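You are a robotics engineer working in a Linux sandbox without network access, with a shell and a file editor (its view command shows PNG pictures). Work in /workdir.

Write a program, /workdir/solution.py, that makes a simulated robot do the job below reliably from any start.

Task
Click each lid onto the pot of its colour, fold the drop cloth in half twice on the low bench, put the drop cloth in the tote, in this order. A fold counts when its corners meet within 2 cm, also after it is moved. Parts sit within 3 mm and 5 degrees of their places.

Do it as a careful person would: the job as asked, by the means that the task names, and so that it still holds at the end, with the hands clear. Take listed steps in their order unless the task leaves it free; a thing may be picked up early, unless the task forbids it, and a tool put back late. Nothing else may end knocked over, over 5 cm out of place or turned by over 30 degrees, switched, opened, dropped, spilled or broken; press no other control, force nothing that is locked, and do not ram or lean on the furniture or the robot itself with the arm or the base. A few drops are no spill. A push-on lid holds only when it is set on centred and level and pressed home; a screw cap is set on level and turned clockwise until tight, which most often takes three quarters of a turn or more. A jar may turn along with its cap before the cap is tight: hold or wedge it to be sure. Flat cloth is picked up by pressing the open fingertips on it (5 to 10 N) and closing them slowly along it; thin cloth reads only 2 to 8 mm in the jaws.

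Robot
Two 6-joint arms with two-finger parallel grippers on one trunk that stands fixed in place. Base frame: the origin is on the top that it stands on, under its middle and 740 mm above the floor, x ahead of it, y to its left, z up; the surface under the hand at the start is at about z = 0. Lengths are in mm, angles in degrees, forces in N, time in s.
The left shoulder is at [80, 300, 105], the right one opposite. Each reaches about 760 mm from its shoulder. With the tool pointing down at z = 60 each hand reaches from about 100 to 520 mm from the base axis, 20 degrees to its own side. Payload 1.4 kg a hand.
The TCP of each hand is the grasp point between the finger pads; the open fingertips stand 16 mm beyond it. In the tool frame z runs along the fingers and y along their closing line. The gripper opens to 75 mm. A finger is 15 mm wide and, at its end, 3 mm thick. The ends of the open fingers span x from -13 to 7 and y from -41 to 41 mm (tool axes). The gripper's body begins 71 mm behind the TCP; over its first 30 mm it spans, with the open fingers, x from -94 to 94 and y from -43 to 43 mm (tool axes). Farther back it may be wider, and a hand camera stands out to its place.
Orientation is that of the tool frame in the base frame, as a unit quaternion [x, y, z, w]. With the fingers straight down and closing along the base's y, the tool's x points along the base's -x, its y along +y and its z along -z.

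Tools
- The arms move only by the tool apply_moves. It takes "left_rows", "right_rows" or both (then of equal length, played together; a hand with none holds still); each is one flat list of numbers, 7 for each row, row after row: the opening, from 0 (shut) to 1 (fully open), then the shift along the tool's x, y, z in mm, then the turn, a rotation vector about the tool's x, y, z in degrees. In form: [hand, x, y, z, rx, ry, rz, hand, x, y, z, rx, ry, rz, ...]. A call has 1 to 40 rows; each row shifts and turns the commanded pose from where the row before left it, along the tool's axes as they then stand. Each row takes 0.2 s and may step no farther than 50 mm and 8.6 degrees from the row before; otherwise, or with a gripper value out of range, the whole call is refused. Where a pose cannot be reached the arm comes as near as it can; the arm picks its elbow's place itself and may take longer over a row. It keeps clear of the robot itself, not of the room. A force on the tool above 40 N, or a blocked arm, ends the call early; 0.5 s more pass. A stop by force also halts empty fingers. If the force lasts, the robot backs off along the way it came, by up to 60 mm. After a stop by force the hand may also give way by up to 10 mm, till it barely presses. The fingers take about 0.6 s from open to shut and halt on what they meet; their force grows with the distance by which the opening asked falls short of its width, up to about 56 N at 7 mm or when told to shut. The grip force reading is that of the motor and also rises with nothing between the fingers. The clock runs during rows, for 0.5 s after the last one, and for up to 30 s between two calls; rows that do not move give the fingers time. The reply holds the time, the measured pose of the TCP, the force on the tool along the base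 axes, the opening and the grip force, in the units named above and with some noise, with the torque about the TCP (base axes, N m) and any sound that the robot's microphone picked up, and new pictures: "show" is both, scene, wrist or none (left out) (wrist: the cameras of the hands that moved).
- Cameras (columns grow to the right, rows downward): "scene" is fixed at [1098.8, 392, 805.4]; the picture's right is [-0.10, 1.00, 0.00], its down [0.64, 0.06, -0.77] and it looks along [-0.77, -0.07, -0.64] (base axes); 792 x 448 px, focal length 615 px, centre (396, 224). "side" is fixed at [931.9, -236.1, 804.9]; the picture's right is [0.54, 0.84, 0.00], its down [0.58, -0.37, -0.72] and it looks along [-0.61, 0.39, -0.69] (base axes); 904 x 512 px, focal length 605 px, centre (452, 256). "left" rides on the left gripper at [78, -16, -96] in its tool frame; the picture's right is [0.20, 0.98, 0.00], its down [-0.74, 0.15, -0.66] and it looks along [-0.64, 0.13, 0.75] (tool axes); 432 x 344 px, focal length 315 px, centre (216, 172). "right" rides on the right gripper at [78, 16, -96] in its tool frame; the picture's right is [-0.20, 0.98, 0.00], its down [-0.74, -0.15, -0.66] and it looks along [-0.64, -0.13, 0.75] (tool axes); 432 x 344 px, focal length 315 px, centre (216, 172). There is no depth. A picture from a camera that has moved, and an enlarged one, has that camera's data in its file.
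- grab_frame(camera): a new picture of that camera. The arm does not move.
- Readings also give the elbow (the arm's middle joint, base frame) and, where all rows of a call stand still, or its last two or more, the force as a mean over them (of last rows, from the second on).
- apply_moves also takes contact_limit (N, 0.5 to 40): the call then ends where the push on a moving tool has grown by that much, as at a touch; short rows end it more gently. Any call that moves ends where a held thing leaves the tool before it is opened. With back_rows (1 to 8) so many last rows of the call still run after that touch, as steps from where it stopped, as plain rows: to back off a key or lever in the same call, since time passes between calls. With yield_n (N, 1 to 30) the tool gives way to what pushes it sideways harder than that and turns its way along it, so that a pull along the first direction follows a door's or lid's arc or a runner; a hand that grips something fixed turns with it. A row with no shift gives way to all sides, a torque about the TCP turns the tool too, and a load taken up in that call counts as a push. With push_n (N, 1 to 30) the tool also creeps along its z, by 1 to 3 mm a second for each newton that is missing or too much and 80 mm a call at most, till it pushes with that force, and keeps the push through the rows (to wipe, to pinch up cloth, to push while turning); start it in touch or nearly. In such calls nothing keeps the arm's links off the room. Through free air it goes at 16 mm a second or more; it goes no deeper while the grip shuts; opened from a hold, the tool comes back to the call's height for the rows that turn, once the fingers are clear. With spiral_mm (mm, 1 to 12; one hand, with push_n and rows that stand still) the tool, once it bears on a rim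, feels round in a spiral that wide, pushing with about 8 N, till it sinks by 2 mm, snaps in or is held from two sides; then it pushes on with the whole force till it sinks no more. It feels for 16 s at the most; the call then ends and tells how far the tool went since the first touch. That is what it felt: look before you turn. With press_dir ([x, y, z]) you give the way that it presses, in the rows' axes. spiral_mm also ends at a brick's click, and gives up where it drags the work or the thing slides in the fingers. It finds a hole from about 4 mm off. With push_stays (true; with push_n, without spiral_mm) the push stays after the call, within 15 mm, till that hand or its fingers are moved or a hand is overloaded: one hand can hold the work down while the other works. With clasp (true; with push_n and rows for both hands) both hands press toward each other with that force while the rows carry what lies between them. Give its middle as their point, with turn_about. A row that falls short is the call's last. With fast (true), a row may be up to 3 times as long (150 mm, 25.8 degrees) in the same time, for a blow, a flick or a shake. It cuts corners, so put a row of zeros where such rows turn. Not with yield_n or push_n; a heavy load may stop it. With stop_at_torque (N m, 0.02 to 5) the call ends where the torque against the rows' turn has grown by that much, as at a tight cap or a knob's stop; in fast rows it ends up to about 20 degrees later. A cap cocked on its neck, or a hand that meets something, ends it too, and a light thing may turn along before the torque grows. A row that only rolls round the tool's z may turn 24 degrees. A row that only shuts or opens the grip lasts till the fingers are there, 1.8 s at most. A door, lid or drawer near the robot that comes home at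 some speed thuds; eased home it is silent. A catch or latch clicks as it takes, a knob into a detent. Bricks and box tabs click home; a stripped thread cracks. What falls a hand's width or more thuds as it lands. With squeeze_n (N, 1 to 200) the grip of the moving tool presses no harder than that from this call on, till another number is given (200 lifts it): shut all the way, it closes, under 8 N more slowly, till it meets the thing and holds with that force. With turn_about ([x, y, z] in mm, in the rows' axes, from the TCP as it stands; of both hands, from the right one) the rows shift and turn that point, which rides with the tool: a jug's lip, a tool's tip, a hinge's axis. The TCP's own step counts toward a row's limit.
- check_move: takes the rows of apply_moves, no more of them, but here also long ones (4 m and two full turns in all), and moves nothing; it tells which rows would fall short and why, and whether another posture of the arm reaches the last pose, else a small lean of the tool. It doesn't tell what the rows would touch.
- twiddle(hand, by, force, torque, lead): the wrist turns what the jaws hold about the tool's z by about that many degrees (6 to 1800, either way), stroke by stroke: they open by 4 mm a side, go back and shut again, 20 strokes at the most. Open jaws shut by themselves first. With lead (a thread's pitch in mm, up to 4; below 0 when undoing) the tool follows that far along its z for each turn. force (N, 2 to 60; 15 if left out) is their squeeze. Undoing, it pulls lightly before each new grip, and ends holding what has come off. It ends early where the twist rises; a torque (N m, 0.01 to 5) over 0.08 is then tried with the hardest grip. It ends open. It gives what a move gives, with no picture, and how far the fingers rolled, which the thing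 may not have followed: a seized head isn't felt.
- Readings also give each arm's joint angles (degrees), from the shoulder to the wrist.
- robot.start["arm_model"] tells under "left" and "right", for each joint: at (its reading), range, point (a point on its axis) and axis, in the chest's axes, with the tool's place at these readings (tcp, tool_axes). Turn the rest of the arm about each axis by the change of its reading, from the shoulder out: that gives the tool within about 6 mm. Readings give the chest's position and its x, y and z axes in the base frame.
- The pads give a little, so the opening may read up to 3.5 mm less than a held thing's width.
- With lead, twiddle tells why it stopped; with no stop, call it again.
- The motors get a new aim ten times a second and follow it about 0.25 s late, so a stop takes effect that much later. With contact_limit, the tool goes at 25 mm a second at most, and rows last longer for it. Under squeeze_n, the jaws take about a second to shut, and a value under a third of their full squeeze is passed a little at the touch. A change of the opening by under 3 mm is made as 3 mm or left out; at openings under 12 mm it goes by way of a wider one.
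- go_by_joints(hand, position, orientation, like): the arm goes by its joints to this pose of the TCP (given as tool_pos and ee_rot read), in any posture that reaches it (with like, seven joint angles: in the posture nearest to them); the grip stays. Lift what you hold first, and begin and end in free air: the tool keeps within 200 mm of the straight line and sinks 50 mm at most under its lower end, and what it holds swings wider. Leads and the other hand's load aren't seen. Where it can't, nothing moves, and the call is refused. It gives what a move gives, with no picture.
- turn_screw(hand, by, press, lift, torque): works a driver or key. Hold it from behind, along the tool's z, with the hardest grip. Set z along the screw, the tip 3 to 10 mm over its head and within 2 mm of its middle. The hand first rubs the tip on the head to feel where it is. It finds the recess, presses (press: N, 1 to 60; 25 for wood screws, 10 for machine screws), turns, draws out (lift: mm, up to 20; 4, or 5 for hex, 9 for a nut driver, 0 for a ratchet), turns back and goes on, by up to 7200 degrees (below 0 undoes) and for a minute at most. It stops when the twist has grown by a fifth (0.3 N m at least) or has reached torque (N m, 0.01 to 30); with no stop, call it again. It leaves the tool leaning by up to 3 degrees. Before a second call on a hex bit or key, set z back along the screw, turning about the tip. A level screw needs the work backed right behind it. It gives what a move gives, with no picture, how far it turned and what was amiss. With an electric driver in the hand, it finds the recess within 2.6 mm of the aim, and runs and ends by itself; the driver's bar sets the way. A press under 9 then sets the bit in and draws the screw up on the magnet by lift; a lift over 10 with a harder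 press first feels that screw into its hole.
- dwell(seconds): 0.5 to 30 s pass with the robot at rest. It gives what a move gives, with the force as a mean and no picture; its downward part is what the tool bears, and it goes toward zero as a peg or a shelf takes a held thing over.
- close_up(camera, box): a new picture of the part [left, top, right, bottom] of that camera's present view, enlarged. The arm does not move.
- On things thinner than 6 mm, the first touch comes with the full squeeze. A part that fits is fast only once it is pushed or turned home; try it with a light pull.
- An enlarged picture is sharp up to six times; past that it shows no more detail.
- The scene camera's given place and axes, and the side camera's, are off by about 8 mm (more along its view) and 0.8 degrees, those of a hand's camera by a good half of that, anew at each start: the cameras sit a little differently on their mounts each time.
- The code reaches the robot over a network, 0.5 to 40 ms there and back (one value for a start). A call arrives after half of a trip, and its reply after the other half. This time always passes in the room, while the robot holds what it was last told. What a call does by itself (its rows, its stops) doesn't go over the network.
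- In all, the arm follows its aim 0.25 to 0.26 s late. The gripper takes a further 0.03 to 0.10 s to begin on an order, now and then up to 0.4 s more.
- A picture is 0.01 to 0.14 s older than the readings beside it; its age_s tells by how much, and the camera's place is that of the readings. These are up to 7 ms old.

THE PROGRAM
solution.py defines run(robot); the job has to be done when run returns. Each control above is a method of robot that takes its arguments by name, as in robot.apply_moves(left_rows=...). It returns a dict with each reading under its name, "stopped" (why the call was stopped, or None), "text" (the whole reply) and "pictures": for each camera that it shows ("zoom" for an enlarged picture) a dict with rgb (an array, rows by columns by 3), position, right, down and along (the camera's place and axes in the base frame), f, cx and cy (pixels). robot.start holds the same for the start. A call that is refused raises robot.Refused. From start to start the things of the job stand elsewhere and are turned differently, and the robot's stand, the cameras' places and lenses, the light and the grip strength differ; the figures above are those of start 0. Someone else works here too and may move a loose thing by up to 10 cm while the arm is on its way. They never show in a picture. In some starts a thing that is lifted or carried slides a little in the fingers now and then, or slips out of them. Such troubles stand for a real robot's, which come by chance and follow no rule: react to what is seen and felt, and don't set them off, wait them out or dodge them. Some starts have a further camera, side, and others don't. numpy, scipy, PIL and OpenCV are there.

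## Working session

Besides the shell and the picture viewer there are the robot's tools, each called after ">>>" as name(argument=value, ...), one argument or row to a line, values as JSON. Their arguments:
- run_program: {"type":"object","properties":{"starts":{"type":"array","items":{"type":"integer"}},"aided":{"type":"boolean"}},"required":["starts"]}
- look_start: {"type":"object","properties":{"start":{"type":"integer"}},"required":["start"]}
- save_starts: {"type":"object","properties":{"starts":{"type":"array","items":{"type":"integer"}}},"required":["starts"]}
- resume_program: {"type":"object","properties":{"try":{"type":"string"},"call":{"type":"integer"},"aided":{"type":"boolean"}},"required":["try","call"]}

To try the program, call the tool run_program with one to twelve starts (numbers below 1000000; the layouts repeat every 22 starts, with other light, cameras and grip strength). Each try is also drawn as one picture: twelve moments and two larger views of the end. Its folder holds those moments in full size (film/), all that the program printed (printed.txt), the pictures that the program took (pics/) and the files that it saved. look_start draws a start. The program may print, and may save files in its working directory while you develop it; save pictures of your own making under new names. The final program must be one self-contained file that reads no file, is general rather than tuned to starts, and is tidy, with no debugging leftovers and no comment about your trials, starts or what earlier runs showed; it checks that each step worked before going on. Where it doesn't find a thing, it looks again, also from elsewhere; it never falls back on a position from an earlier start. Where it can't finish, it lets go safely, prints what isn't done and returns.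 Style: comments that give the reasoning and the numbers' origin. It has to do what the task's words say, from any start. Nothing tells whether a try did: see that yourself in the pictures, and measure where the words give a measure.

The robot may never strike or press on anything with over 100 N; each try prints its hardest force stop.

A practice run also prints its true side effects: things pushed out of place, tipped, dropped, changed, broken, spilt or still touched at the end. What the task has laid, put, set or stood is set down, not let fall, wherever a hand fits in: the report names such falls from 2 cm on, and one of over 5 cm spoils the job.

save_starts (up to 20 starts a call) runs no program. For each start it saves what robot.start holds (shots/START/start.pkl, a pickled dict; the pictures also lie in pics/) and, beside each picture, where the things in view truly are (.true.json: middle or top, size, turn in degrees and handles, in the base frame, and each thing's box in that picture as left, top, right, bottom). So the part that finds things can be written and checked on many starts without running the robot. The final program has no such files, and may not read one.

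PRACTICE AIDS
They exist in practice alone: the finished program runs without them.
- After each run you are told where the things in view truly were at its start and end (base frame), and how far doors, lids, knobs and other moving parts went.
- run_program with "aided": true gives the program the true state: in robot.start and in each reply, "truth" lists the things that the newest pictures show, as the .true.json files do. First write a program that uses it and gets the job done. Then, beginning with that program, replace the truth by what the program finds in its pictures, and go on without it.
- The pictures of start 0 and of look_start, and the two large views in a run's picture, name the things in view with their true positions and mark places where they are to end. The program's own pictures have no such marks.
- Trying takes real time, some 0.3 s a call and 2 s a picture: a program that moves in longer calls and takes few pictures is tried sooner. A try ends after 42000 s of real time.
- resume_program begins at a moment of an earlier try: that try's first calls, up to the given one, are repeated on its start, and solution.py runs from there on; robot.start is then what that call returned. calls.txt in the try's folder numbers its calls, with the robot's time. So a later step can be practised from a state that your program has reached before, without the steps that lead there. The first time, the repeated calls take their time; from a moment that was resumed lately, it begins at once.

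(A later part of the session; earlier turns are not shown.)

```bash
cd /workdir && cat src/e_lids.py; sed -n 1,400p src/d_survey.py | sed -n '150,400p'
```

```text
# ----------------------------------------------------------------------------
# The lids
# ----------------------------------------------------------------------------

LID_JAW = 64.0  # 7 mm of air on each side of a lid, and still clear of its neighbours
RIM = BOARD_TOP + Pot.HEIGHT
SINK = 7.0  # a centred lid drops this far over the rim; the snap is one more mm


def lid_grip(foot, axes, yaw, lean):
    """Fingertip place and tool axes that hold a lid by its wall, the tips 2 mm above its
    foot. The pads' middle line slants 15 degrees to the tool."""
    ahead = 5 * np.tan(np.asarray(lean) - 15 * DEG)[..., None]
    return foot + (along(yaw) * ahead + 2 * UP) @ axes.T, axes @ tool_axes(yaw, lean)


class HeldLid(Lid):
    """A lid in the fingers; grip is its foot and its axes in the tool's frame."""

    def __init__(self, lid, arm):
        super().__init__(lid.colour, lid.place, [1.5, 1.5, 1.5, 2 * DEG, 2 * DEG, 1e-4])
        place, tool = arm.pose
        # Shutting centres the lid between the pads.
        self.grip = (lid.place - place) @ tool * [1, 0, 1], tool.T @ lid.axes

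    def ride(self, shot):
        axis = shot.tool @ self.grip[1][:, 2]
        tilt = unit(np.cross(UP, axis)) * np.arccos(np.clip(axis[2], -1, 1))
        self.pose.expected[:] = self.pose.value[:] = np.r_[shot.tcp + shot.tool @ self.grip[0], tilt]

    def measure(self, shot):
        """Takes the grip from the picture, since the lid may have slid. False if it is gone."""
        for reach in (6, 16):
            self.ride(shot)
            self.pose.give[:5] = np.repeat([reach / 4, reach / 3 * DEG], [3, 2])
            if quality(lock_on(shot, [self], [self.pose], reach)) > 0.5:
                self.grip = (self.place - shot.tcp) @ shot.tool, shot.tool.T @ self.axes
                return True
        return False

    def level_at(self, foot, yaw):
        """The hand's pose that holds the lid level, with its foot there."""
        tool = self.grip[1].T
        tool = turn(2, yaw + np.pi / 2 - heading(tool[:, 1])) @ tool
        return foot - tool @ self.grip[0], tool


class LidFitter(Surveyor):
    def look_closely(self, arm, held=None):
        """A picture that ties the arm to the pots and lids right where it is."""
        shot = self.hand_shot(arm)
        shot.play.value[:] = arm.local
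        shot.update()
        if held:
            held.ride(shot)
        if self.align(shot, 10, [held] if held else []):
            arm.local = shot.play.value.copy()
        return shot

    def plan_lid(self, lid, pot, tried):
        """The arm, the lean and the two yaws with the most room at the lid and at the pot."""
        yaws = np.arange(-180, 180, 10) * DEG
        best = None
        for arm, lean in itertools.product(self.arms, np.arange(-20, 61, 5) * DEG):
            costs = []
            for foot, axes, ignore in ((lid.place, lid.axes, [lid]),
                                       (at_height(pot.place, RIM - SINK), np.eye(3), [lid, pot])):
                tip, tool = lid_grip(foot, axes, yaws, lean + 0 * yaws)
                q = np.array([arm.for_tip(tip + up * UP, tool) for up in (0, 45, 75 - foot[2])])
                room = arm.room_in_joints(q).min(0) / DEG
                gap = self.clearance(arm, q[:2], LID_JAW, ignore, touch=4).min(0)
                cost = np.maximum(12 - room, 0) + np.maximum(10 - gap, 0)
                cost += 2 * np.abs(q[0, :, 4]) + 1.5 * np.abs(q[0, :, 5])
                costs.append(np.where((room > 2.5) & (gap > 1), cost, np.inf))
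            # A retry takes the lid another way.
            for tried_arm, tried_lean, tried_yaw in tried:
                costs[0] += 15 * (tried_arm is arm and abs(tried_lean - lean) < 8 * DEG) * (
                    np.abs(yaws - tried_yaw) < 25 * DEG)
            total = costs[0][:, None] + costs[1] + np.abs(yaws[:, None] - yaws)
            pick, place = np.unravel_index(total.argmin(), total.shape)
            cost = total.min() + abs(lean / DEG - 5) / 4 + norm(self.board - arm.base) / 15
            if np.isfinite(cost) and (best is None or cost < best[0]):
                best = cost, arm, lean, yaws[pick], yaws[place]
        if best is None:
            raise Trouble(f"the {lid.colour} lid lies out of reach")
        return best[1:]

    def pick_lid(self, arm, lid, yaw, lean):
        self.set_jaws({arm: LID_JAW})
        tip, tool = lid_grip(lid.place, lid.axes, yaw, lean)
        self.travel(arm, arm.for_tip(tip + 45 * lid.axes[:, 2], tool))
        earlier = [s for s in self.sightings if s.body is lid]
        for above in (18, 0):
            shot = self.look_closely(arm)
            seen = match_all(shot, [lid], 4, self.bodies)
            adjust(earlier + seen, [lid.pose])
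            note('lid seen', quality(seen), lid.place, lid.pose.value[3:5] / DEG)
            if quality(seen) < 0.4:
                raise Trouble(f"the {lid.colour} lid is not where it was")
            tip, tool = lid_grip(lid.place, lid.axes, yaw, lean)
            self.straight(arm, tip + above * lid.axes[:, 2] - tool @ TIP, tool, speed=45)
        self.settle(arm, tip, 2.5)
        held = HeldLid(lid, arm)
        self.set_jaws({arm: 0}, 5)
        self.wait(arm, 1)
        note('grip', arm.opening, arm.tip - tip)
        if not 43 < arm.opening < 53:
            raise Trouble(f"the fingers missed the {lid.colour} lid")
        return held

    def off_pot(self, arm, held, pot):
        """Looks, and gives the way from the lid's foot to the middle of the pot's rim."""
        shot = self.look_closely(arm, held)
        if arm.opening < 40 or not held.measure(shot):
            raise Trouble(f"the {held.colour} lid has slipped out")
        # The pot as this very picture shows it: what errors remain then cancel out.
        seen = Pot(pot.colour, pot.place, [0.5, 0.5, 0.2, 1e-4, 1e-4, 1e-4])
        others = [body for body in self.bodies if body is not pot] + [held]
        sightings = trace([shot], seen, others, 3)
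        if sightings and sightings[0].visible > 20 and quality(sightings) < 0.3:
            raise Trouble(f"the {held.colour} pot is not where it was")
        note('off pot', at_height(seen.place, RIM) - held.place, 'tilt', held.axes[:2, 2] / DEG, 'grip', held.grip[0])
        return at_height(seen.place, RIM) - held.place

    def dip(self, arm, depth):
        """Lowers the hand by the shoulder alone. That arc is nearly upright, and no other
        joint stirs in its friction."""
        step = depth / -arm.jacobian(arm.q, arm.tip)[2, 1]
        lead = np.sign(depth) * arm.friction(arm.q)[1]
        aim = arm.aim + np.eye(6)[1] * (step + lead - arm.lead[1])
        arm.lead[1] = lead
        self.send({arm: np.linspace(arm.aim, aim, 6)[1:]})

    def set_lid_on(self, arm, held, pot, yaw):
        """Centres the lid just above the rim and lets it down, till it drops over the rim."""
        for _ in range(5):
            for _ in range(6):
                shift = self.off_pot(arm, held, pot) + 3.5 * UP
                tilt = norm(held.axes[:2, 2])
                if tilt > 3.2 * DEG or norm(shift) > 7:
                    self.straight(arm, *held.level_at(held.place + shift + UP, yaw), speed=30)
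                elif norm(shift[:2]) > 0.9 or abs(shift[2]) > 2.5:
                    self.settle(arm, arm.tip + shift * [1, 1, abs(shift[2]) > 1.5], 0.6)
                else:
                    break
            self.dip(arm, 3.5 - shift[2] + SINK + 6)
            if self.off_pot(arm, held, pot)[2] > SINK / 2:
                return
            self.dip(arm, -SINK - 7)
        raise Trouble(f"the {held.colour} lid does not go over the rim")

    def press_home(self, arm, most):
        """Presses ever harder till the snap is heard."""
        rest, self.sounds = arm.aim, ""
        for force in range(6, most + 1, 4):
            if not self.bear(arm, -force * UP, rest):
                return "snap" in self.sounds
            if "snap" in self.sounds:
                break
        note('pressed', force, self.reply[arm.name + '_force'], self.sounds)
        self.bear(arm, 0 * UP, rest)
        return "snap" in self.sounds

    def lid_on_pot(self, arm, pot):
        """The lid as seen on its pot, or None if it does not sit there, centred and level."""
        lid = Lid(pot.colour, at_height(pot.place, RIM - SINK), [2, 2, 2, 3 * DEG, 3 * DEG, 1e-4])
        shot = self.look_closely(arm, None)
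        sure = quality(lock_on(shot, [lid], [lid.pose], 6))
        off = lid.place - at_height(pot.place, RIM - SINK)
        note('on pot', sure, off, lid.pose.value[3:5] / DEG)
        sits = norm(off[:2]) < 3 and abs(off[2]) < 3 and norm(lid.axes[:2, 2]) < 5 * DEG
        return lid if sure > 0.5 and sits else None

    def press_with_fingertips(self, arm, lid):
        """A push on the lid's middle levels it, which the rigid grip may have kept it from."""
        self.set_jaws({arm: 0}, 4)
        top, tool = lid.place + Lid.HEIGHT * UP, arm.pose[1]
        self.straight(arm, top + 6 * UP - tool @ TIP, speed=40)
        self.settle(arm, top + 4 * UP, 1.5)
        self.dip(arm, 10)
        snapped = self.press_home(arm, 34)
        self.dip(arm, -28)
        self.set_jaws({arm: LID_JAW}, 3)
        return snapped

    def fit_lid(self, colour, tried):
        if colour not in self.lids or colour not in self.pots:
            raise Trouble(f"the {colour} lid or its pot is not in sight")
        lid, pot = self.lids[colour], self.pots[colour]
        arm, lean, yaw, pot_yaw = self.plan_lid(lid, pot, tried)
        tried.append((arm, lean, yaw))
        note(colour, arm.name, lean / DEG, yaw / DEG, pot_yaw / DEG)
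        self.park(square_round(self.board, 160, 40, 20), [self.other(arm)])
        try:
            held = self.pick_lid(arm, lid, yaw, lean)
            del self.lids[colour]
            self.things = self.bodies
            self.carry_lid(arm, held, lid, pot, pot_yaw)
            snapped = self.press_home(arm, 26)
        finally:
            self.set_jaws({arm: LID_JAW}, 3)
            self.dip(arm, -np.clip(85 - arm.tip[2], 5, 70))
        lid = self.lid_on_pot(arm, pot)
        for _ in range(2):
            if lid and not snapped:
                snapped = self.press_with_fingertips(arm, lid)
                lid = self.lid_on_pot(arm, pot)
        if not snapped:
            raise Trouble(f"the {colour} lid has not snapped on")
        self.capped[colour] = lid or Lid(colour, at_height(pot.place, RIM - SINK), Lid.GIVE)
        self.things = self.bodies

    def carry_lid(self, arm, held, lid, pot, yaw):
        """Brings the lid onto its pot; if that fails, back down where it came from."""
        start = arm.pose
        above = RIM + 16
        lift = max(above + 25 * norm(lid.axes[:2, 2]) - lid.place[2], 12)
        raised = start[0] + lift * UP, start[1]

        def move(*poses):
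            lines = [pose_line(a, b) for a, b in zip((arm.pose, *poses), poses)]
            self.follow({arm: np.vstack([arm.inverse(*line) for line in lines])}, 90)

        try:
            move(raised, held.level_at(at_height(pot.place, above), yaw))
            self.set_lid_on(arm, held, pot, yaw)
        except Trouble:
            if arm.opening > 40:
                move((arm.pose[0] + 12 * UP, arm.pose[1]), raised, start)
            raise

    def fit_lids(self):
        """Gives what could not be done."""
        undone = []
        for colour in sorted(HUES, key=lambda c: norm(self.pots[c].place) if c in self.pots else 0):
            tried = []
            for tries_left in range(5, -1, -1):
                try:
                    self.fit_lid(colour, tried)
                    break
                except Trouble as trouble:
                    note('trouble:', trouble)
                    if not tries_left:
                        undone.append(str(trouble))
                    self.look_again(min(self.arms, key=lambda arm: norm(arm.base - self.board)))
        return undone
        self.sightings = []

    @property
    def bodies(self):
        return [*self.pots.values(), *self.lids.values(), *self.capped.values(),
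                *([self.tote] if self.tote else [])]

    # -- taking pictures ------------------------------------------------------

    def fixed_shots(self, points=None):
        """A picture from each fixed camera, enlarged to these points if any are given."""
        shots = []
        for name, wide in self.wide.items():
            if points is None:
                picture = self.robot.grab_frame(camera=name)["pictures"][name]
            else:
                wide.update()
                pixels = wide.pixel(points)
                low, high = np.maximum(pixels.min(0), 0), np.minimum(pixels.max(0), wide.size)
                if np.any(high - low < 20):
                    continue
                box = [int(v) for v in (*low, *high)]
                picture = self.robot.close_up(camera=name, box=box)["pictures"]["zoom"]
            shots.append(FixedShot(picture, wide.errors, self.arms))
        return shots

    def hand_shot(self, arm):
        """A row at rest lets the arm settle, and gives picture and readings together."""
        self.take(self.robot.apply_moves(**{arm.name + "_rows": [arm.grip] + [0.0] * 6},
                                         show="wrist"))
        return HandShot(self.reply["pictures"][arm.name], arm, self.other(arm))

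    def blocked(self, arm, q, points):
        """The share of the fixed cameras' lines of sight to the points that the arm cuts."""
        centres, radii = arm.bulk(q)
        centres, radii = centres[..., radii > 12, None, :], radii[radii > 12, None]
        cut = []
        for wide in self.wide.values():
            rays = unit(points - wide.place)
            miss = norm(np.cross(centres - wide.place, rays))
            cut.append((miss < radii + 20).any(-2).mean(-1))
        return np.mean(cut, 0)

    def park(self, points, arms=None):
        """Draws the arms in, out of the fixed cameras' way to these points."""
        for arm in arms or self.arms:
            yaws, postures = grid(np.arange(0, 121, 15) * arm.side, np.arange(3))
            bends = np.array([[-32, 12, -10], [-12, -8, -10], [15, -20, -10]])[postures]
            q = arm.true_angles(np.c_[yaws, bends, 0 * yaws, 0 * yaws] * DEG)
            q = np.vstack([arm.q, q[self.is_free(arm, q)]])
            cost = self.blocked(arm, q, points) + 0.012 * norm(q - arm.q)
            cost += (arm.forward(q)[0][:, 2] < 135) | (q[:, 0] * arm.side < -5 * DEG)
            for k in np.argsort(cost)[:12]:
                if k == 0:
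                    break
                path = self.route(arm, q[k])
                if path is not None and self.follow({arm: path}, 260):
                    break

    # -- calibration ----------------------------------------------------------

    def refit(self, rounds=3):
        unknowns = {u: None for s in self.sightings for u in (*s.shot.twists, *s.body.twists)}
        if unknowns:
            adjust(self.sightings, list(unknowns), rounds)

    def align(self, shot, reach, others=()):
        """Lays a new picture on the known things, from up to so many mm off. Gives the
        sightings that fit, and leaves the shot's own pose there."""
        own = shot.play if isinstance(shot, HandShot) else shot.errors
        give, before = own.give, own.value.copy()
        if isinstance(shot, HandShot):
            own.give = np.full(6, max(reach / 25, 0.3) * DEG)
        if reach > 14:
            scale = min(shot.mm_per_pixel(body.place) for body in self.bodies)
            adjust(rough_shift(shot, self.bodies, min(reach / scale, 75)), [own])
        found = lock_on(shot, self.bodies, [own], min(reach, 14), others)
        own.give = give
        found = [s for s in found if s.share > 0.5]
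        if sum(len(s.points) for s in found) < 25:
            own.value[:] = before
            shot.update()
            return []
        return found

    def discover(self, shots, around, span=260):
        """Adds the missing pots and lids that these pictures show."""
        for colour in [colour for colour in HUES if colour not in self.capped]:
            kinds = {kind: known for kind, known in ((Pot, self.pots), (Lid, self.lids))
                     if colour not in known}
            while kinds:
                body, sure = max((seek(shots, colour, kind, square_round(around, span, 5, z),
                                       self.bodies) for kind in kinds for z in kind.LEVELS),
                                 key=lambda pair: pair[1] - 0.002 * abs(pair[0].place[2] - BOARD_TOP)
                                 if pair[0] else 0)
                if sure < 0.6:
                    break
                kinds.pop(type(body))[colour] = body

    def add_shot(self, shot, reach, around):
        found = self.align(shot, reach) if self.bodies else []
        if found or not self.pots:
            self.discover([shot], around)
            found = [s for s in match_all(shot, self.bodies, 3) if s.share > 0.5]
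        self.sightings += found
        self.refit()
        return bool(found)

    def viewpoints(self, arm, targets, count):
        """Postures, as unlike each other as can be, whose camera looks at a target from
        free air. The fingers leave the picture's upper third free."""
        random = np.random.default_rng(len(self.sightings))
        q = random.uniform([-110, -25, -55, -60, -40, -100], [110, 70, 45, -6, 40, 100],
                           (30000, 6)) * DEG
        place, tool = arm.forward(q)
        shot = self.mounts[arm]
        eye = place + tool @ shot.mount[0]
        sight = tool @ (shot.ray(shot.size * [0.5, 0.24]) @ shot.tool)
        chosen = []
        for target in targets:
            way = target - eye
            good = ((unit(way) * sight).sum(1) > np.cos(9 * DEG)) & (place[:, 2] < 300)
            good = np.flatnonzero(good & (way[:, 2] < -0.35 * norm(way)))
            good = good[np.argsort(norm(way[good]))][:250]
            good = good[self.is_free(arm, q[good], 30)]
            if len(good):
                chosen.append(q[good])
        result = [chosen[0][0]] if chosen else []
        for k in range(1, count if chosen else 0):
            options = chosen[k % len(chosen)]
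            apart = norm((options[:, None] - np.array(result)) * [1, 2, 2, 2, 1.5, 0.8]).min(1)
            result.append(options[apart.argmax()])
        return result

    def calibrate(self, arm, board):
        targets = [board + 20 * UP] + ([self.tote.place + 30 * UP] if self.tote else [])
        targets.sort(key=lambda target: norm(target - arm.base))
        targets = [target for target in targets if norm(target - arm.base) < 1200]
        views = self.viewpoints(arm, targets, 10)
        shots = []
        while views:
            # The nearest target first, while the errors are still large; then the shortest way.
            q = views.pop(int(np.argmin([norm(v - arm.q) for v in views])) if shots else 0)
            path = self.route(arm, q)
            if path is None or not self.follow({arm: path}, 260):
                continue
            shot = self.hand_shot(arm)
            if self.add_shot(shot, 70 if len(shots) < 2 else 35, board):
                shots.append(shot)
        if len(shots) < 4:
            raise Trouble(f"the {arm.name} hand's camera finds too little to calibrate on")
        self.sightings += sight_fingers(shots)
        arm.blur = 2.0

    def rematch(self, shots):
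        """Matches the pictures anew, now that they fit together."""
        self.sightings = [s for s in self.sightings
                          if isinstance(s.body, Fingers) or s.shot not in shots]
        for shot in shots:
            self.sightings += [s for s in match_all(shot, self.bodies, 3) if s.share > 0.5]
        self.refit()

    def find_lids(self, shots):
        """One picture cannot tell a lid's height, so they are sought again in all together."""
        self.sightings = [s for s in self.sightings if s.body not in self.lids.values()]
        self.lids = {}
        near = sorted(shots, key=lambda shot: shot.mm_per_pixel(self.board))
        self.discover([shot for shot in near if shot.shows(self.board, -150)][:10], self.board, 320)
        self.rematch(shots)
        for lid in self.lids.values():
            lid.settle()
        self.rematch(shots)
        self.things = self.bodies

    def find_tote(self, around):
        """Whether the fixed cameras show the tote about there."""
        shots = self.fixed_shots(box_corners(around + 30 * UP, [280, 260, 30]))
        found, sure = max((seek_tote(shot, around) for shot in shots), key=lambda pair: pair[1],
                          default=(None, 0))
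        if sure > 0.5:
            self.things = [thing for thing in self.things if thing is not self.tote] + [found]
            self.tote = found
            for shot in shots:
                for reach in (20, 10, 4):
                    seen = match_all(shot, [found], reach)
                    adjust(self.sightings + seen, [found.pose, *self.cameras.values()], 2)
                self.sightings += seen
        note('tote', sure, found and found.place)
        return sure > 0.5

    def survey(self):
        self.things = [Clutter]
        x, y = grid(np.arange(200, 651, 75), np.arange(-600, 851, 75))
        self.park(np.c_[x, y, 0 * x])
        shots = self.fixed_shots()
        board = densest(shots, ("red", "yellow", "green"), 110)
        tote = densest(shots, ("blue",), 90)
        self.park(np.vstack([square_round(board, 160, 40, 20), square_round(tote, 150, 100, 30)]))

        shots = self.fixed_shots(box_corners(board + 30 * UP, [260, 220, 30]))
        for shot in sorted(shots, key=lambda s: s.mm_per_pixel(board) / s.axes[2, 2] ** 2):
            self.add_shot(shot, 45, board)
        if self.pots:
            board = at_height(np.mean([body.place for body in self.bodies], 0), 0)
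        self.board = board
        self.find_tote(tote)
        for arm in sorted(self.arms, key=lambda arm: norm(arm.base - board)):
            self.calibrate(arm, board)
            self.park(square_round(board, 160, 40, 20), [arm])
        self.find_lids(list({s.shot: None for s in self.sightings}))
        if self.pots and self.lids:
            self.lid_side = unit(np.median([lid.place for lid in self.lids.values()], 0)
                                 - np.mean([pot.place for pot in self.pots.values()], 0))

    @property
    def board_pose(self):
        """The board's middle and yaw. The pots stand in a row along it, 36 mm off its middle,
        and the lids lie on the other side."""
        places = at_height([pot.place for pot in self.pots.values()] or [self.board], 0)
        if len(places) < len(HUES):
            return self.board, 0.0
        row = np.linalg.svd(places - places.mean(0))[2][0]
        across = np.cross(UP, row)
        return places.mean(0) + 36 * np.sign(across @ self.lid_side) * across, heading(row)

    def look_again(self, arm):
        """Finds pots and loose lids anew, with the fixed cameras and from four sides with
        this arm's. What the older pictures told of the cameras and arms is kept."""
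        self.things = [Clutter]
        self.park(square_round(self.board, 200, 40, 20))
        shots = self.fixed_shots(box_corners(self.board + 30 * UP, [320, 280, 30]))
        for q in self.viewpoints(arm, [self.board], 4):
            path = self.route(arm, q)
            if path is not None and self.follow({arm: path}, 260):
                shots.append(self.hand_shot(arm))
        self.pots = {}  # the old ones stay in the old pictures; the board may have shifted since
        for colour, lid in self.capped.items():
            self.capped[colour] = Lid(colour, lid.place, [20, 20, 1, DEG, DEG, 1e-4])
            trace(shots, self.capped[colour], [], 12)
        self.find_lids(shots)
```

```bash
cd /workdir/dev && python3 lc.py 080_start4,080_start16,080_start8,079_start0,079_start2,079_start8,079_start16,079_start17 2>&1 | cut -c1-200; cd ..; tail -30 runs/079_start20/notes.txt | cut -c1-200; cat runs/079_start20/printed.txt | tail -20
```

```text
080/4:478 now ok
080/4:481 l true 1 [391. 379.   1.] sees True  []
080/4:484 l true 1 [383. 382.   1.] sees True  []
080/4:497 l true 1 [390. 378.   1.] sees True  []
080/4:500 l true 1 [389. 379.   1.] sees True  []
080/4:503 l true 1 [388. 379.   1.] sees True  []
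080/4:504 r true 0 [237.  60.   6.] sees True was ok [('7', 89, 0.6, [3.0, 3.0])]
080/4:516 l true 1 [392. 389.   1.] sees True  []
080/4:519 l true 1 [392. 389.   1.] sees True  []
080/4:522 l true 1 [391. 390.   1.] sees True  []
080/4:535 now ok
080/4:538 l true 1 [377. 373.   1.] sees True  [('9', 81, 0.7, [0.2, 3.0])]
080/4:541 l true 1 [372. 375.   1.] sees True  []
080/4:542 r true 0 [247.  44.   7.] sees True  [('8', 93, 0.1, [2.3, 3.0])]
080/4:554 l true 1 [406. 404.   1.] sees True  []
080/4:557 l true 1 [405. 405.   1.] sees True  []
080/4:560 l true 1 [403. 406.   1.] sees True  []
080/4:573 l true 1 [394. 383.   1.] sees True  []
080/4:576 l true 1 [392. 384.   1.] sees True  [('10', 80, 0.8, [0.3, 3.0])]
080/4:579 l true 1 [389. 386.   1.] sees True  []
080/4:580 r true 0 [240.  65.   7.] sees True  [('9', 93, 0.6, [2.8, 3.0])]
080/16:319 r true 3 [234.  26.   1.] sees True was ok []
080/8:233 r true 1 [ 377. -341.    1.] sees True  []
080/8:235 l true 0 [241. -16.   2.] sees True  [('7', 94, 0.2, [3.0, 1.5])]
Traceback (most recent call last):
  File "/workdir/dev/lc.py", line 15, in <module>
    s=S[int(g[1])];a=getattr(m,g[2]);e=Corner(np.array(g[3].split(),float),m.inward(a,Frames(0,fr,m.near.side)))
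                                                                                                  ^^^^^^
  File "/workdir/dev/lib.py", line 2146, in near
    return min(self.arms, key=lambda arm: norm(arm.base - self.middle))
  File "/workdir/dev/lib.py", line 2146, in <lambda>
    return min(self.arms, key=lambda arm: norm(arm.base - self.middle))
                                                          ^^^^^^^^^^^
  File "/workdir/dev/lib.py", line 2142, in middle
    return at_height((self.board + self.tote.place) / 2, 0)
                                   ^^^^^^^^^^^^^^^
AttributeError: 'NoneType' object has no attribute 'place'
938: pinch left Corner([304.  -63.2] in -82 angle 90 straight 0.00 hems [0. 0.]) yaw -75.08 lean 10.00
942: pressed [ 0.9  2.8 -1.7] [0.3, -0.9, 10.4] level -0.21
944: shut [-0.8  2.  -0.8] 3.70 55.60
946: ## tail 373 t=1695 [[352, -251, 343], [311, -255, 69], [303, -59, 11], [259, -142, 7]] sides [277 204  94 365] [('l', 2, 24, 3.7, 'r'), ('r', 0, 17, 2.2, 'F')]
946: carry {'left': array([380. ,  41.1, 540. ]), 'right': array([ 380. , -332.3,  540. ])} gap 103.19 clear [42, 112]
947: shake left [109, 109]
947: shake right [109, 110]
948: carry {'right': array([ 371.8, -342.6,  545.5])} gap 285.17 clear [128]
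949: carry {'right': array([ 371.5, -359.5,  542.3])} gap 302.08 clear [128]
950: carry {'right': array([ 370.7, -377.8,  549.3])} gap 313.76 clear [129]
951: carry {'right': array([ 371.8, -318.8,  542.1])} gap 288.57 clear [128]
952: shake left [109, 109]
952: shake right [109, 110]
953:    ! 1714.60 None ["right hand out of reach, approached as far as the arm can: row 3 (row 3: the arm can't take that pose from this posture; short by 8.0 mm and 0.0 degre"]
957: ## span 415 t=1716 [[248, -313, 546], [343, -267, 297], [250, 65, 532], [223, 35, 534]] sides [270 417  40 349] [('l', 2, 31, 3.3, 'r'), ('r', 0, 16, 2.2, 'F')]
957: frame [350.   30.5   0. ] 20.00 cost 2.25
957: carry {'right': array([ 352.6, -269. ,  197.4]), 'left': array([227.,  76., 331.])} gap 260.27 clear [77, 107]
960: ## hang t=1723 [[332, -268, 195], [344, -127, 3], [208, 100, 318], [204, 55, 304]] sides [238 411  47 364] [('l', 2, 30, 3.3, 'r'), ('r', 0, 17, 2.2, 'F')]
960: carry {'right': array([ 564., -192.,   50.]), 'left': array([438.5, 153. , 141. ])} gap 213.78 clear [86, 81]
961: carry {'left': array([490.1, 171.8, 105. ])} gap 215.02 clear [44]
964: ## flaps t=1728 [[547, -194, 50], [435, -95, 3], [472, 182, 117], [460, 130, 94]] sides [156 301  58 338] [('l', 2, 21, 3.3, 'r'), ('r', 0, 16, 2.2, 'F')]
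965: carry {'left': array([486.7, 173.3, 123.6])} gap 212.50 clear [42]
969: corners left [326.5  22.    0. ] [Corner([415.4 128.9] in -45 angle 89 straight 0.71 hems [-1.2 -0.4]), Corner([426.2 111.6] in -87 angle 80 straight 0.61 hems [-0.8 -1.1]), Corner([322.5 -29.3] 
972: corners left [449.1  -7.9   0. ] [Corner([ 568.4 -115.2] in 137 angle 99 straight 0.11 hems [-0.5 -3.5]), Corner([416.9 124.7] in -80 angle 53 straight 0.54 hems [-0.7 -0.8]), Corner([473.9  57.7
975: corners left [312.4 133.9   0. ] [Corner([414.7 127.4] in -45 angle 80 straight 0.82 hems [-0.1 -3.8])]
978: corners left [282.5 -47.2   0. ] [Corner([321.9 -30.5] in 2 angle 116 straight 1.00 hems [-0.   0.9])]
981: corners left [334.6 248.4   0. ] []
981: TROUBLE no corner of the cloth lies flat
983: ## trouble t=1755 [[549, -192, 50], [435, -95, 2], [474, 150, 75], [479, 72, 18]] sides [157 258  96 274] [('r', 0, 15, 2.2, 'F')]
985: carry {'right': array([ 564.9, -194.8,  110. ])} gap 406.60 clear [87]
saved lids after own call 281
Not done: the right arm cannot reach; the cloth is not folded and stowed: no corner of the cloth lies flat
```

```bash
cd /workdir/dev && cat ch.py; python3 ch.py 080_start4 481,484,497,503,516,522,538,541,554,560,573,579 1 2>&1 | tail -15
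```

```text
"""ch.py RUN call,call.. corner: charts round a true corner: rgb, pale, cloth"""
from kept import *
from pl import state
from lib import *
lib.note=lambda *a:None
run=sys.argv[1];m=state(run,lib.Stower,'lids');calls=list(map(int,sys.argv[2].split(',')));ims=[]
for s in shots(run):
    if not s.hand or s.call not in calls or s.name.split(':')[0]!=run.replace('_start','/'): continue
    c=np.array(s.corners[int(sys.argv[3])],float);ch=Chart(s,at_height(c,0),90,m.room,.75)
    im=np.dstack([s.sample(s.rgb[...,k].astype(np.float32),ch.places) for k in range(3)]);im[~ch.seen]*=[1,.5,.5]
    g=lambda x:np.dstack([np.clip(x,0,255)]*3)
    ims+=[label(np.clip(im,0,255).astype(np.uint8).copy(),s.name),g(ch.pale*500+80).astype(np.uint8),g(ch.cloth*255).astype(np.uint8)]
sheet(ims,6,'/workdir/view/a.png')
```

View /workdir/view/a.png

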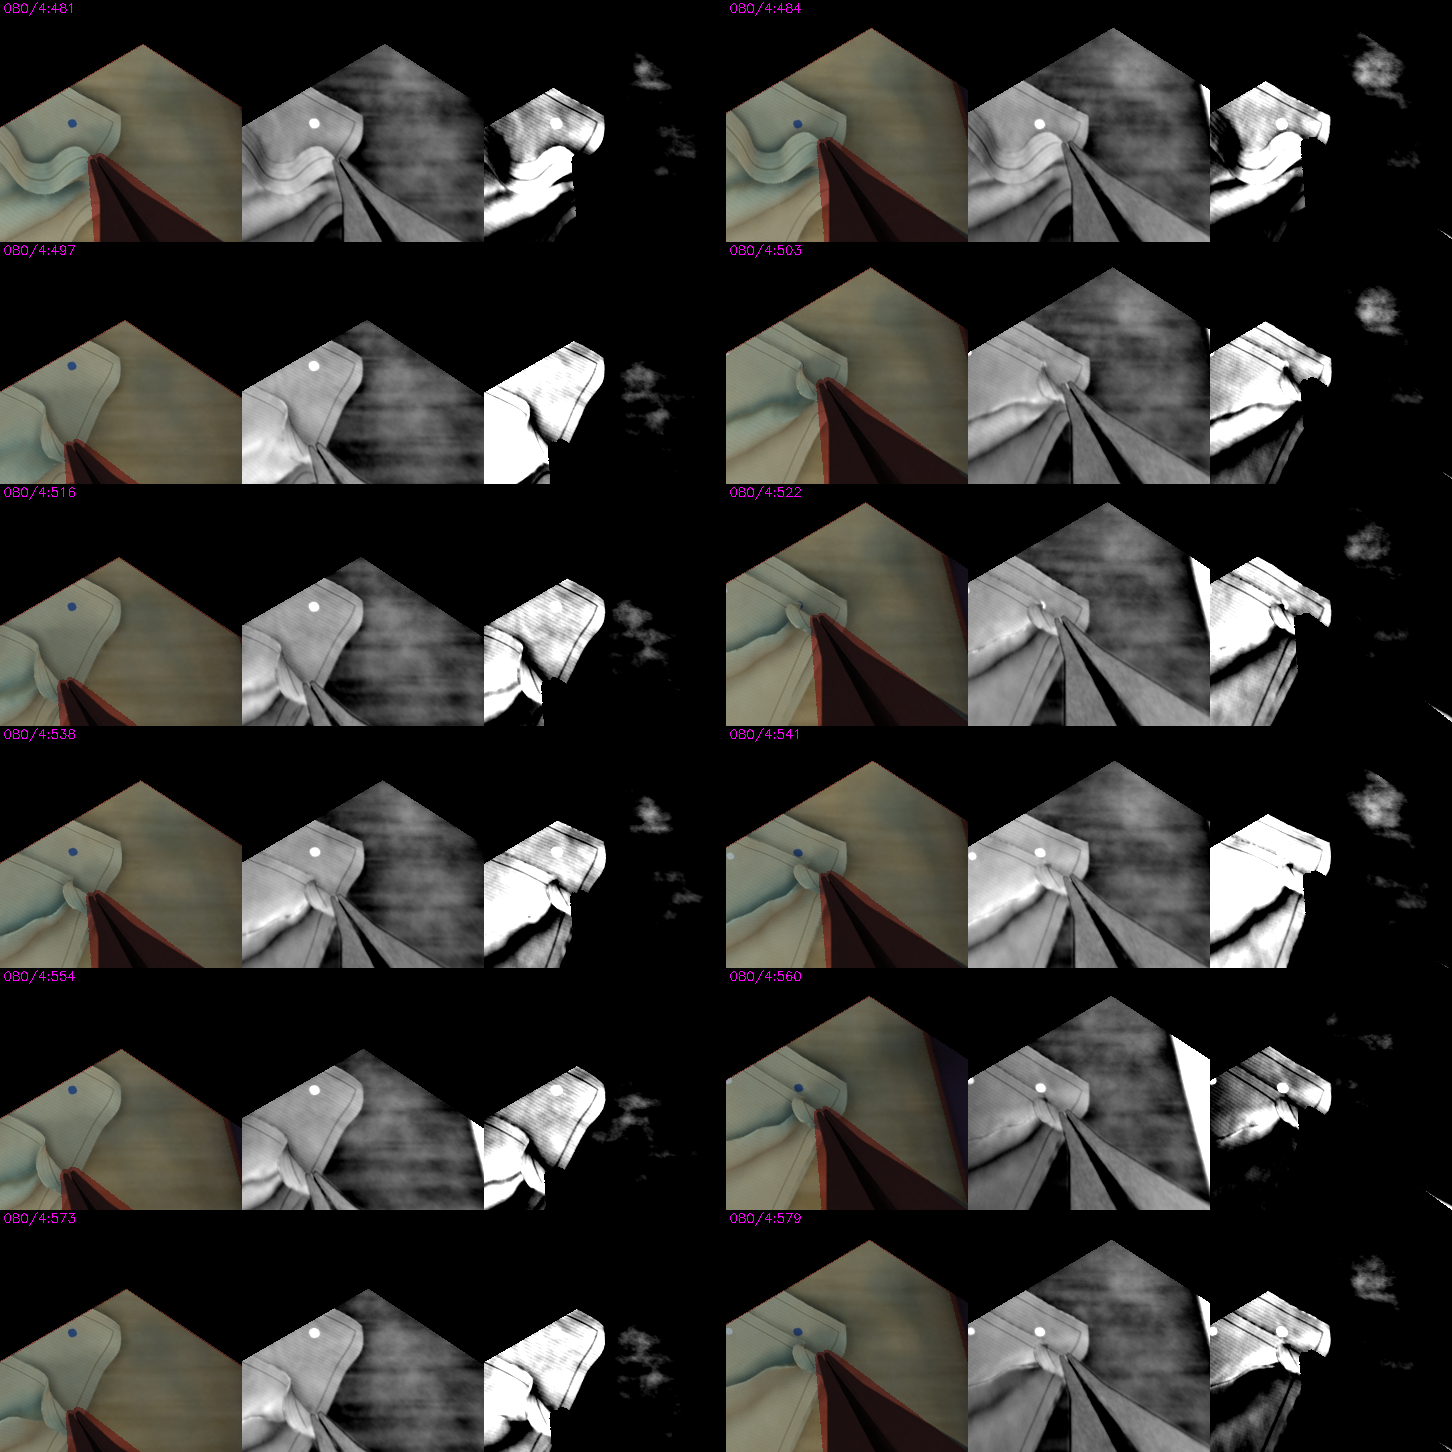

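```bash
cd /workdir && cat > dev/lc.py <<'E'
"""lc.py RUN: redo the lower-corner looks"""
from kept import *
from pl import state
from lib import *
import re
last=[None]
lib.note=lambda *a:last.__setitem__(0,a)
for run in sys.argv[1].split(','):
    try: m=state(run,lib.Stower,'short')
    except Exception: continue
    S={s.call:s for s in shots(run) if s.hand and s.name.split(':')[0]==run.replace('_start','/')}
    fr=None
    for l in open('/workdir/runs/%s/notes.txt'%run):
        g=re.match(r'(\d+): fit \S+ \S+ \[.*\] \[.*\] (\S+)',l)
        if g: fr=float(g[2])*DEG
        g=re.match(r'(\d+): lower (\w+) \[(.*?)\] (.*)',l)
        if not g or int(g[1]) not in S: continue
        s=S[int(g[1])];a=getattr(m,g[2]);e=Corner(np.array(g[3].split(),float),m.inward(a,Frames(0,fr,m.near.side)))
        ch=Chart(s,at_height(e.place,0),90,m.room,.75)
        cs=ch.corners(e.place,55,e.inward,24*DEG)
        T=np.array(s.corners,float);j=np.argsort(norm(T-e.place)+3*T[:,2])[0]
        ok=[c for c in cs if c.flat and c.square]
        ch.stack(e,45);fit,c=last[0][1:3]
        tipc=[float(ch.at(ch.cloth,c.place[None]+k*along(c.inward))[0].round(1)) for k in (8,13,18)]
        hems=[round(ch.stitches(c,sd)*100,1) for sd in (-1,1)]
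        print(s.name,a.name[0],j,'z',T[j][2],'sees',int(s.sees(T[j][None])[0]),'OK %.0f'%norm(ok[0].place-T[j]) if ok else 'no %s'%[('%.0f'%norm(c.place-T[j]),int(c.angle/DEG),round(float(c.straight),1),(c.hems*100).round(1).tolist()) for c in cs],'| stack %.2f err %.0f'%(fit,norm(c.place-T[j])),tipc,np.array(hems))
E
cd dev; python3 lc.py 080_start4,080_start16,080_start8,079_start0,079_start2,079_start8,079_start16,079_start17 2>&1 | cut -c1-200
```

```text
080/4:478 l 1 z 1.0 sees 1 OK 6 | stack 0.78 err 5 [1.0, 0.7, 1.0] [3. 3.]
080/4:479 r 0 z 4.0 sees 1 OK 8 | stack 0.91 err 9 [1.0, 1.0, 1.0] [3. 3.]
080/4:481 l 1 z 1.0 sees 1 no [] | stack 0.67 err 5 [1.0, 0.8, 1.0] [3. 3.]
080/4:482 r 0 z 4.0 sees 1 OK 7 | stack 0.89 err 8 [1.0, 1.0, 1.0] [3. 3.]
080/4:484 l 1 z 1.0 sees 1 no [] | stack 0.77 err 5 [1.0, 1.0, 1.0] [3. 1.]
080/4:485 r 0 z 5.0 sees 1 OK 7 | stack 0.83 err 9 [1.0, 0.9, 1.0] [3. 3.]
080/4:497 l 1 z 1.0 sees 1 no [] | stack 0.67 err 6 [1.0, 0.7, 1.0] [3. 3.]
080/4:498 r 0 z 5.0 sees 1 OK 8 | stack 0.91 err 9 [1.0, 1.0, 1.0] [3. 3.]
080/4:500 l 1 z 1.0 sees 1 no [] | stack 0.74 err 5 [1.0, 1.0, 1.0] [3. 3.]
080/4:501 r 0 z 5.0 sees 1 OK 9 | stack 0.91 err 10 [1.0, 1.0, 1.0] [3. 3.]
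080/4:503 l 1 z 1.0 sees 1 no [] | stack 0.71 err 6 [1.0, 1.0, 1.0] [3. 1.]
080/4:504 r 0 z 6.0 sees 1 no [('7', 89, 0.6, [3.0, 3.0])] | stack 0.81 err 9 [1.0, 1.0, 1.0] [3. 3.]
080/4:516 l 1 z 1.0 sees 1 no [] | stack 0.69 err 5 [1.0, 0.9, 1.0] [3. 3.]
080/4:517 r 0 z 5.0 sees 1 OK 10 | stack 0.91 err 11 [1.0, 1.0, 1.0] [3. 3.]
080/4:519 l 1 z 1.0 sees 1 no [] | stack 0.72 err 7 [1.0, 1.0, 1.0] [3. 3.]
080/4:520 r 0 z 6.0 sees 1 OK 11 | stack 0.92 err 11 [1.0, 1.0, 1.0] [3. 3.]
080/4:522 l 1 z 1.0 sees 1 no [] | stack 0.73 err 5 [1.0, 0.7, 0.8] [3. 1.]
080/4:523 r 0 z 6.0 sees 1 OK 9 | stack 0.89 err 9 [1.0, 0.8, 1.0] [3. 3.]
080/4:535 l 1 z 1.0 sees 1 OK 5 | stack 0.75 err 6 [1.0, 0.8, 1.0] [2. 3.]
080/4:536 r 0 z 6.0 sees 1 OK 9 | stack 0.91 err 10 [1.0, 1.0, 1.0] [3. 3.]
080/4:538 l 1 z 1.0 sees 1 no [('9', 81, 0.7, [0.2, 3.0])] | stack 0.59 err 7 [1.0, 0.6, 1.0] [3. 3.]
080/4:539 r 0 z 7.0 sees 1 OK 9 | stack 0.88 err 10 [1.0, 1.0, 1.0] [3. 3.]
080/4:541 l 1 z 1.0 sees 1 no [] | stack 0.81 err 4 [1.0, 1.0, 1.0] [3. 2.]
080/4:542 r 0 z 7.0 sees 1 no [('8', 93, 0.1, [2.3, 3.0])] | stack 0.77 err 10 [1.0, 0.9, 1.0] [3. 3.]
080/4:554 l 1 z 1.0 sees 1 no [] | stack 0.61 err 7 [1.0, 0.6, 1.0] [3. 3.]
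080/4:555 r 0 z 7.0 sees 1 OK 10 | stack 0.91 err 11 [1.0, 1.0, 1.0] [3. 3.]
080/4:557 l 1 z 1.0 sees 1 no [] | stack 0.69 err 7 [1.0, 0.9, 1.0] [3. 3.]
080/4:558 r 0 z 8.0 sees 1 OK 11 | stack 0.91 err 12 [1.0, 0.9, 1.0] [3. 3.]
080/4:560 l 1 z 1.0 sees 1 no [] | stack 0.65 err 6 [1.0, 1.0, 1.0] [3. 2.]
080/4:561 r 0 z 8.0 sees 1 OK 9 | stack 0.83 err 10 [1.0, 0.6, 1.0] [3. 3.]
080/4:573 l 1 z 1.0 sees 1 no [] | stack 0.64 err 6 [1.0, 0.7, 1.0] [3. 3.]
080/4:574 r 0 z 6.0 sees 1 OK 9 | stack 0.91 err 10 [1.0, 1.0, 1.0] [3. 3.]
080/4:576 l 1 z 1.0 sees 1 no [('10', 80, 0.8, [0.3, 3.0])] | stack 0.74 err 7 [1.0, 1.0, 1.0] [3. 3.]
080/4:577 r 0 z 7.0 sees 1 OK 10 | stack 0.89 err 11 [1.0, 0.9, 1.0] [3. 3.]
080/4:579 l 1 z 1.0 sees 1 no [] | stack 0.74 err 5 [1.0, 1.0, 1.0] [3. 2.]
080/4:580 r 0 z 7.0 sees 1 no [('9', 93, 0.6, [2.8, 3.0])] | stack 0.81 err 10 [1.0, 0.8, 1.0] [3. 3.]
080/16:279 l 1 z 1.0 sees 1 OK 4 | stack 0.85 err 5 [1.0, 1.0, 1.0] [3. 3.]
080/16:280 r 0 z 8.0 sees 1 OK 13 | stack 0.90 err 13 [1.0, 1.0, 1.0] [3. 3.]
080/16:318 l 2 z 2.0 sees 1 OK 3 | stack 0.66 err 4 [1.0, 1.0, 1.0] [3. 3.]
080/16:319 r 3 z 1.0 sees 1 no [] | stack 0.86 err 10 [1.0, 1.0, 1.0] [3. 3.]
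080/8:232 l 0 z 2.0 sees 1 OK 7 | stack 0.83 err 9 [1.0, 1.0, 1.0] [3. 3.]
080/8:233 r 1 z 1.0 sees 1 no [] | stack 0.62 err 9 [0.8, 1.0, 1.0] [3. 2.]
080/8:235 l 0 z 2.0 sees 1 no [('7', 94, 0.2, [3.0, 1.5])] | stack 0.76 err 11 [1.0, 1.0, 1.0] [3. 2.]
080/8:236 r 1 z 1.0 sees 1 OK 5 | stack 0.86 err 5 [1.0, 1.0, 1.0] [3. 3.]
080/8:273 l 3 z 1.0 sees 1 OK 14 | stack 0.89 err 13 [1.0, 1.0, 1.0] [3. 3.]
080/8:274 r 2 z 7.0 sees 1 OK 11 | stack 0.85 err 11 [1.0, 1.0, 1.0] [3. 3.]
079/2:820 l 3 z 16.0 sees 0 no [] | stack 0.14 err 96 [0.0, 0.0, 0.0] [0. 0.]
079/2:821 r 2 z 1.0 sees 1 OK 2 | stack 0.92 err 3 [1.0, 1.0, 1.0] [3. 3.]
079/2:823 l 3 z 16.0 sees 1 no [] | stack 0.83 err 16 [0.0, 0.1, 1.0] [3. 3.]
079/2:824 r 2 z 1.0 sees 1 OK 3 | stack 0.92 err 3 [1.0, 1.0, 1.0] [3. 3.]
079/2:826 l 3 z 16.0 sees 1 no [] | stack 0.73 err 16 [0.0, 0.5, 1.0] [3. 3.]
079/2:827 r 2 z 1.0 sees 1 OK 3 | stack 0.87 err 3 [1.0, 1.0, 1.0] [3. 3.]
079/2:839 l 3 z 16.0 sees 0 no [] | stack 0.77 err 24 [0.0, 0.0, 0.0] [2. 2.]
079/2:840 r 2 z 1.0 sees 0 no [] | stack 0.01 err 51 [0.0, 0.0, 0.0] [0. 1.]
079/2:842 l 3 z 16.0 sees 1 no [] | stack 0.74 err 16 [0.0, 1.0, 1.0] [3. 3.]
079/2:843 r 2 z 1.0 sees 1 OK 4 | stack 0.92 err 5 [1.0, 1.0, 1.0] [3. 3.]
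079/2:845 l 3 z 16.0 sees 1 no [] | stack 0.73 err 17 [0.0, 0.4, 1.0] [3. 3.]
079/2:846 r 2 z 1.0 sees 1 OK 4 | stack 0.92 err 4 [1.0, 1.0, 1.0] [3. 3.]
079/2:858 l 3 z 16.0 sees 0 no [] | stack 0.77 err 23 [0.0, 0.0, 0.0] [2. 2.]
079/2:859 r 2 z 1.0 sees 0 no [] | stack 0.01 err 49 [0.0, 0.0, 0.0] [0. 1.]
079/2:861 l 3 z 16.0 sees 1 no [] | stack 0.74 err 16 [0.0, 1.0, 0.9] [3. 3.]
079/2:862 r 2 z 1.0 sees 1 OK 4 | stack 0.92 err 4 [1.0, 1.0, 1.0] [3. 3.]
079/2:864 l 3 z 16.0 sees 1 no [('16', 93, 0.1, [0.6, 3.0])] | stack 0.62 err 16 [0.0, 0.6, 1.0] [2. 3.]
079/2:865 r 2 z 1.0 sees 1 OK 5 | stack 0.92 err 5 [1.0, 1.0, 1.0] [3. 3.]
079/2:877 l 3 z 16.0 sees 0 no [] | stack 0.71 err 25 [0.0, 0.0, 0.0] [2. 1.]
079/2:878 r 2 z 1.0 sees 0 no [] | stack 0.00 err 32 [0.0, 0.0, 0.0] [0. 1.]
079/2:880 l 3 z 16.0 sees 1 no [] | stack 0.73 err 16 [0.0, 0.9, 1.0] [3. 3.]
079/2:881 r 2 z 1.0 sees 1 OK 4 | stack 0.92 err 5 [1.0, 1.0, 1.0] [3. 3.]
079/2:883 l 3 z 15.0 sees 1 no [] | stack 0.74 err 15 [0.0, 1.0, 1.0] [3. 3.]
079/2:884 r 2 z 1.0 sees 1 OK 5 | stack 0.92 err 5 [1.0, 1.0, 1.0] [3. 3.]
079/2:952 l 0 z 1.0 sees 1 OK 9 | stack 0.90 err 7 [1.0, 1.0, 1.0] [2. 3.]
079/2:953 r 1 z 1.0 sees 1 OK 6 | stack 0.92 err 5 [1.0, 1.0, 1.0] [3. 3.]
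079/17:512 l 1 z 1.0 sees 1 no [] | stack 0.40 err 44 [1.0, 1.0, 1.0] [0. 3.]
079/17:513 r 0 z 1.0 sees 0 no [] | stack 0.85 err 5 [0.0, 0.0, 0.0] [3. 3.]
079/17:515 l 1 z 1.0 sees 1 no [] | stack 0.53 err 38 [1.0, 1.0, 1.0] [-0.  3.]
079/17:516 r 0 z 1.0 sees 0 no [] | stack 0.88 err 4 [0.0, 0.0, 1.0] [3. 3.]
079/17:518 l 1 z 3.0 sees 0 no [] | stack 0.53 err 31 [0.4, 0.0, 0.0] [2. 0.]
079/17:519 r 0 z 1.0 sees 0 OK 4 | stack 0.92 err 4 [1.0, 1.0, 1.0] [3. 3.]
079/17:531 l 1 z 2.0 sees 1 no [] | stack 0.39 err 49 [0.0, 0.2, 0.8] [0. 3.]
079/17:532 r 0 z 1.0 sees 0 no [] | stack 0.00 err 28 [0.0, 0.0, 0.0] [3. 1.]
079/17:534 l 1 z 2.0 sees 1 no [] | stack 0.38 err 47 [0.7, 0.9, 0.5] [-0.  3.]
079/17:535 r 0 z 1.0 sees 0 OK 4 | stack 0.91 err 3 [1.0, 1.0, 1.0] [3. 3.]
079/17:537 l 1 z 2.0 sees 0 no [] | stack 0.40 err 46 [1.0, 0.8, 0.5] [-0.  2.]
079/17:538 r 0 z 1.0 sees 1 OK 4 | stack 0.90 err 3 [1.0, 1.0, 1.0] [3. 3.]
079/17:550 l 1 z 2.0 sees 1 no [] | stack 0.51 err 48 [0.0, 0.0, 0.0] [1. 1.]
079/17:551 r 0 z 1.0 sees 0 no [] | stack 0.90 err 3 [0.0, 1.0, 1.0] [3. 3.]
079/17:553 l 1 z 2.0 sees 1 no [] | stack 0.39 err 23 [1.0, 1.0, 1.0] [ 0. -1.]
079/17:554 r 0 z 1.0 sees 1 OK 4 | stack 0.92 err 4 [1.0, 1.0, 1.0] [3. 3.]
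079/17:556 l 1 z 2.0 sees 0 no [] | stack 0.45 err 24 [1.0, 1.0, 1.0] [-1.  0.]
079/17:557 r 0 z 1.0 sees 1 OK 4 | stack 0.92 err 3 [1.0, 1.0, 1.0] [3. 3.]
079/17:569 l 1 z 1.0 sees 1 no [] | stack 0.43 err 50 [0.0, 1.0, 0.6] [-0.  2.]
079/17:570 r 0 z 1.0 sees 0 no [] | stack 0.81 err 1 [0.0, 0.0, 0.0] [3. 3.]
079/17:572 l 1 z 1.0 sees 1 no [] | stack 0.35 err 25 [1.0, 1.0, 1.0] [ 0. -1.]
079/17:573 r 0 z 1.0 sees 1 OK 4 | stack 0.91 err 3 [1.0, 1.0, 1.0] [3. 3.]
079/17:575 l 1 z 1.0 sees 0 no [] | stack 0.59 err 21 [1.0, 1.0, 1.0] [-0. -0.]
079/17:576 r 0 z 1.0 sees 1 OK 4 | stack 0.90 err 3 [1.0, 1.0, 1.0] [3. 3.]
079/17:588 l 1 z 1.0 sees 1 no [] | stack 0.19 err 36 [0.0, 0.0, 0.2] [1. 3.]
079/17:589 r 0 z 1.0 sees 1 OK 7 | stack 0.92 err 7 [1.0, 1.0, 1.0] [3. 3.]
079/17:591 l 1 z 1.0 sees 1 no [] | stack 0.49 err 49 [0.3, 0.1, 0.0] [0. 2.]
079/17:592 r 0 z 1.0 sees 1 OK 7 | stack 0.89 err 6 [1.0, 1.0, 1.0] [3. 3.]
079/17:594 l 1 z 1.0 sees 1 no [] | stack 0.32 err 56 [0.2, 1.0, 0.8] [3. 0.]
079/17:595 r 0 z 1.0 sees 1 OK 6 | stack 0.83 err 5 [1.0, 1.0, 1.0] [2. 3.]
079/17:607 l 1 z 1.0 sees 1 no [] | stack 0.41 err 50 [0.0, 0.0, 1.0] [1. 3.]
079/17:608 r 0 z 1.0 sees 0 no [] | stack 0.81 err 3 [0.0, 0.0, 0.0] [3. 3.]
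079/17:610 l 1 z 1.0 sees 1 no [] | stack 0.51 err 22 [0.6, 1.0, 1.0] [ 0. -1.]
079/17:611 r 0 z 1.0 sees 0 OK 4 | stack 0.90 err 3 [1.0, 1.0, 1.0] [3. 3.]
079/17:613 l 1 z 1.0 sees 0 no [] | stack 0.48 err 24 [1.0, 1.0, 1.0] [-0. -0.]
079/17:614 r 0 z 1.0 sees 1 OK 4 | stack 0.90 err 3 [1.0, 1.0, 1.0] [3. 3.]
079/17:626 l 1 z 1.0 sees 1 no [] | stack 0.51 err 50 [0.0, 0.0, 0.0] [1. 1.]
079/17:627 r 0 z 1.0 sees 0 no [] | stack 0.87 err 3 [0.0, 0.0, 1.0] [3. 3.]
079/17:629 l 1 z 1.0 sees 1 no [] | stack 0.46 err 54 [0.8, 0.8, 0.2] [-0.  2.]
079/17:630 r 0 z 1.0 sees 1 OK 4 | stack 0.92 err 3 [1.0, 1.0, 1.0] [3. 3.]
079/17:632 l 1 z 1.0 sees 0 no [] | stack 0.51 err 24 [1.0, 1.0, 0.9] [0. 0.]
079/17:633 r 0 z 1.0 sees 1 OK 4 | stack 0.92 err 4 [1.0, 1.0, 1.0] [3. 3.]
```

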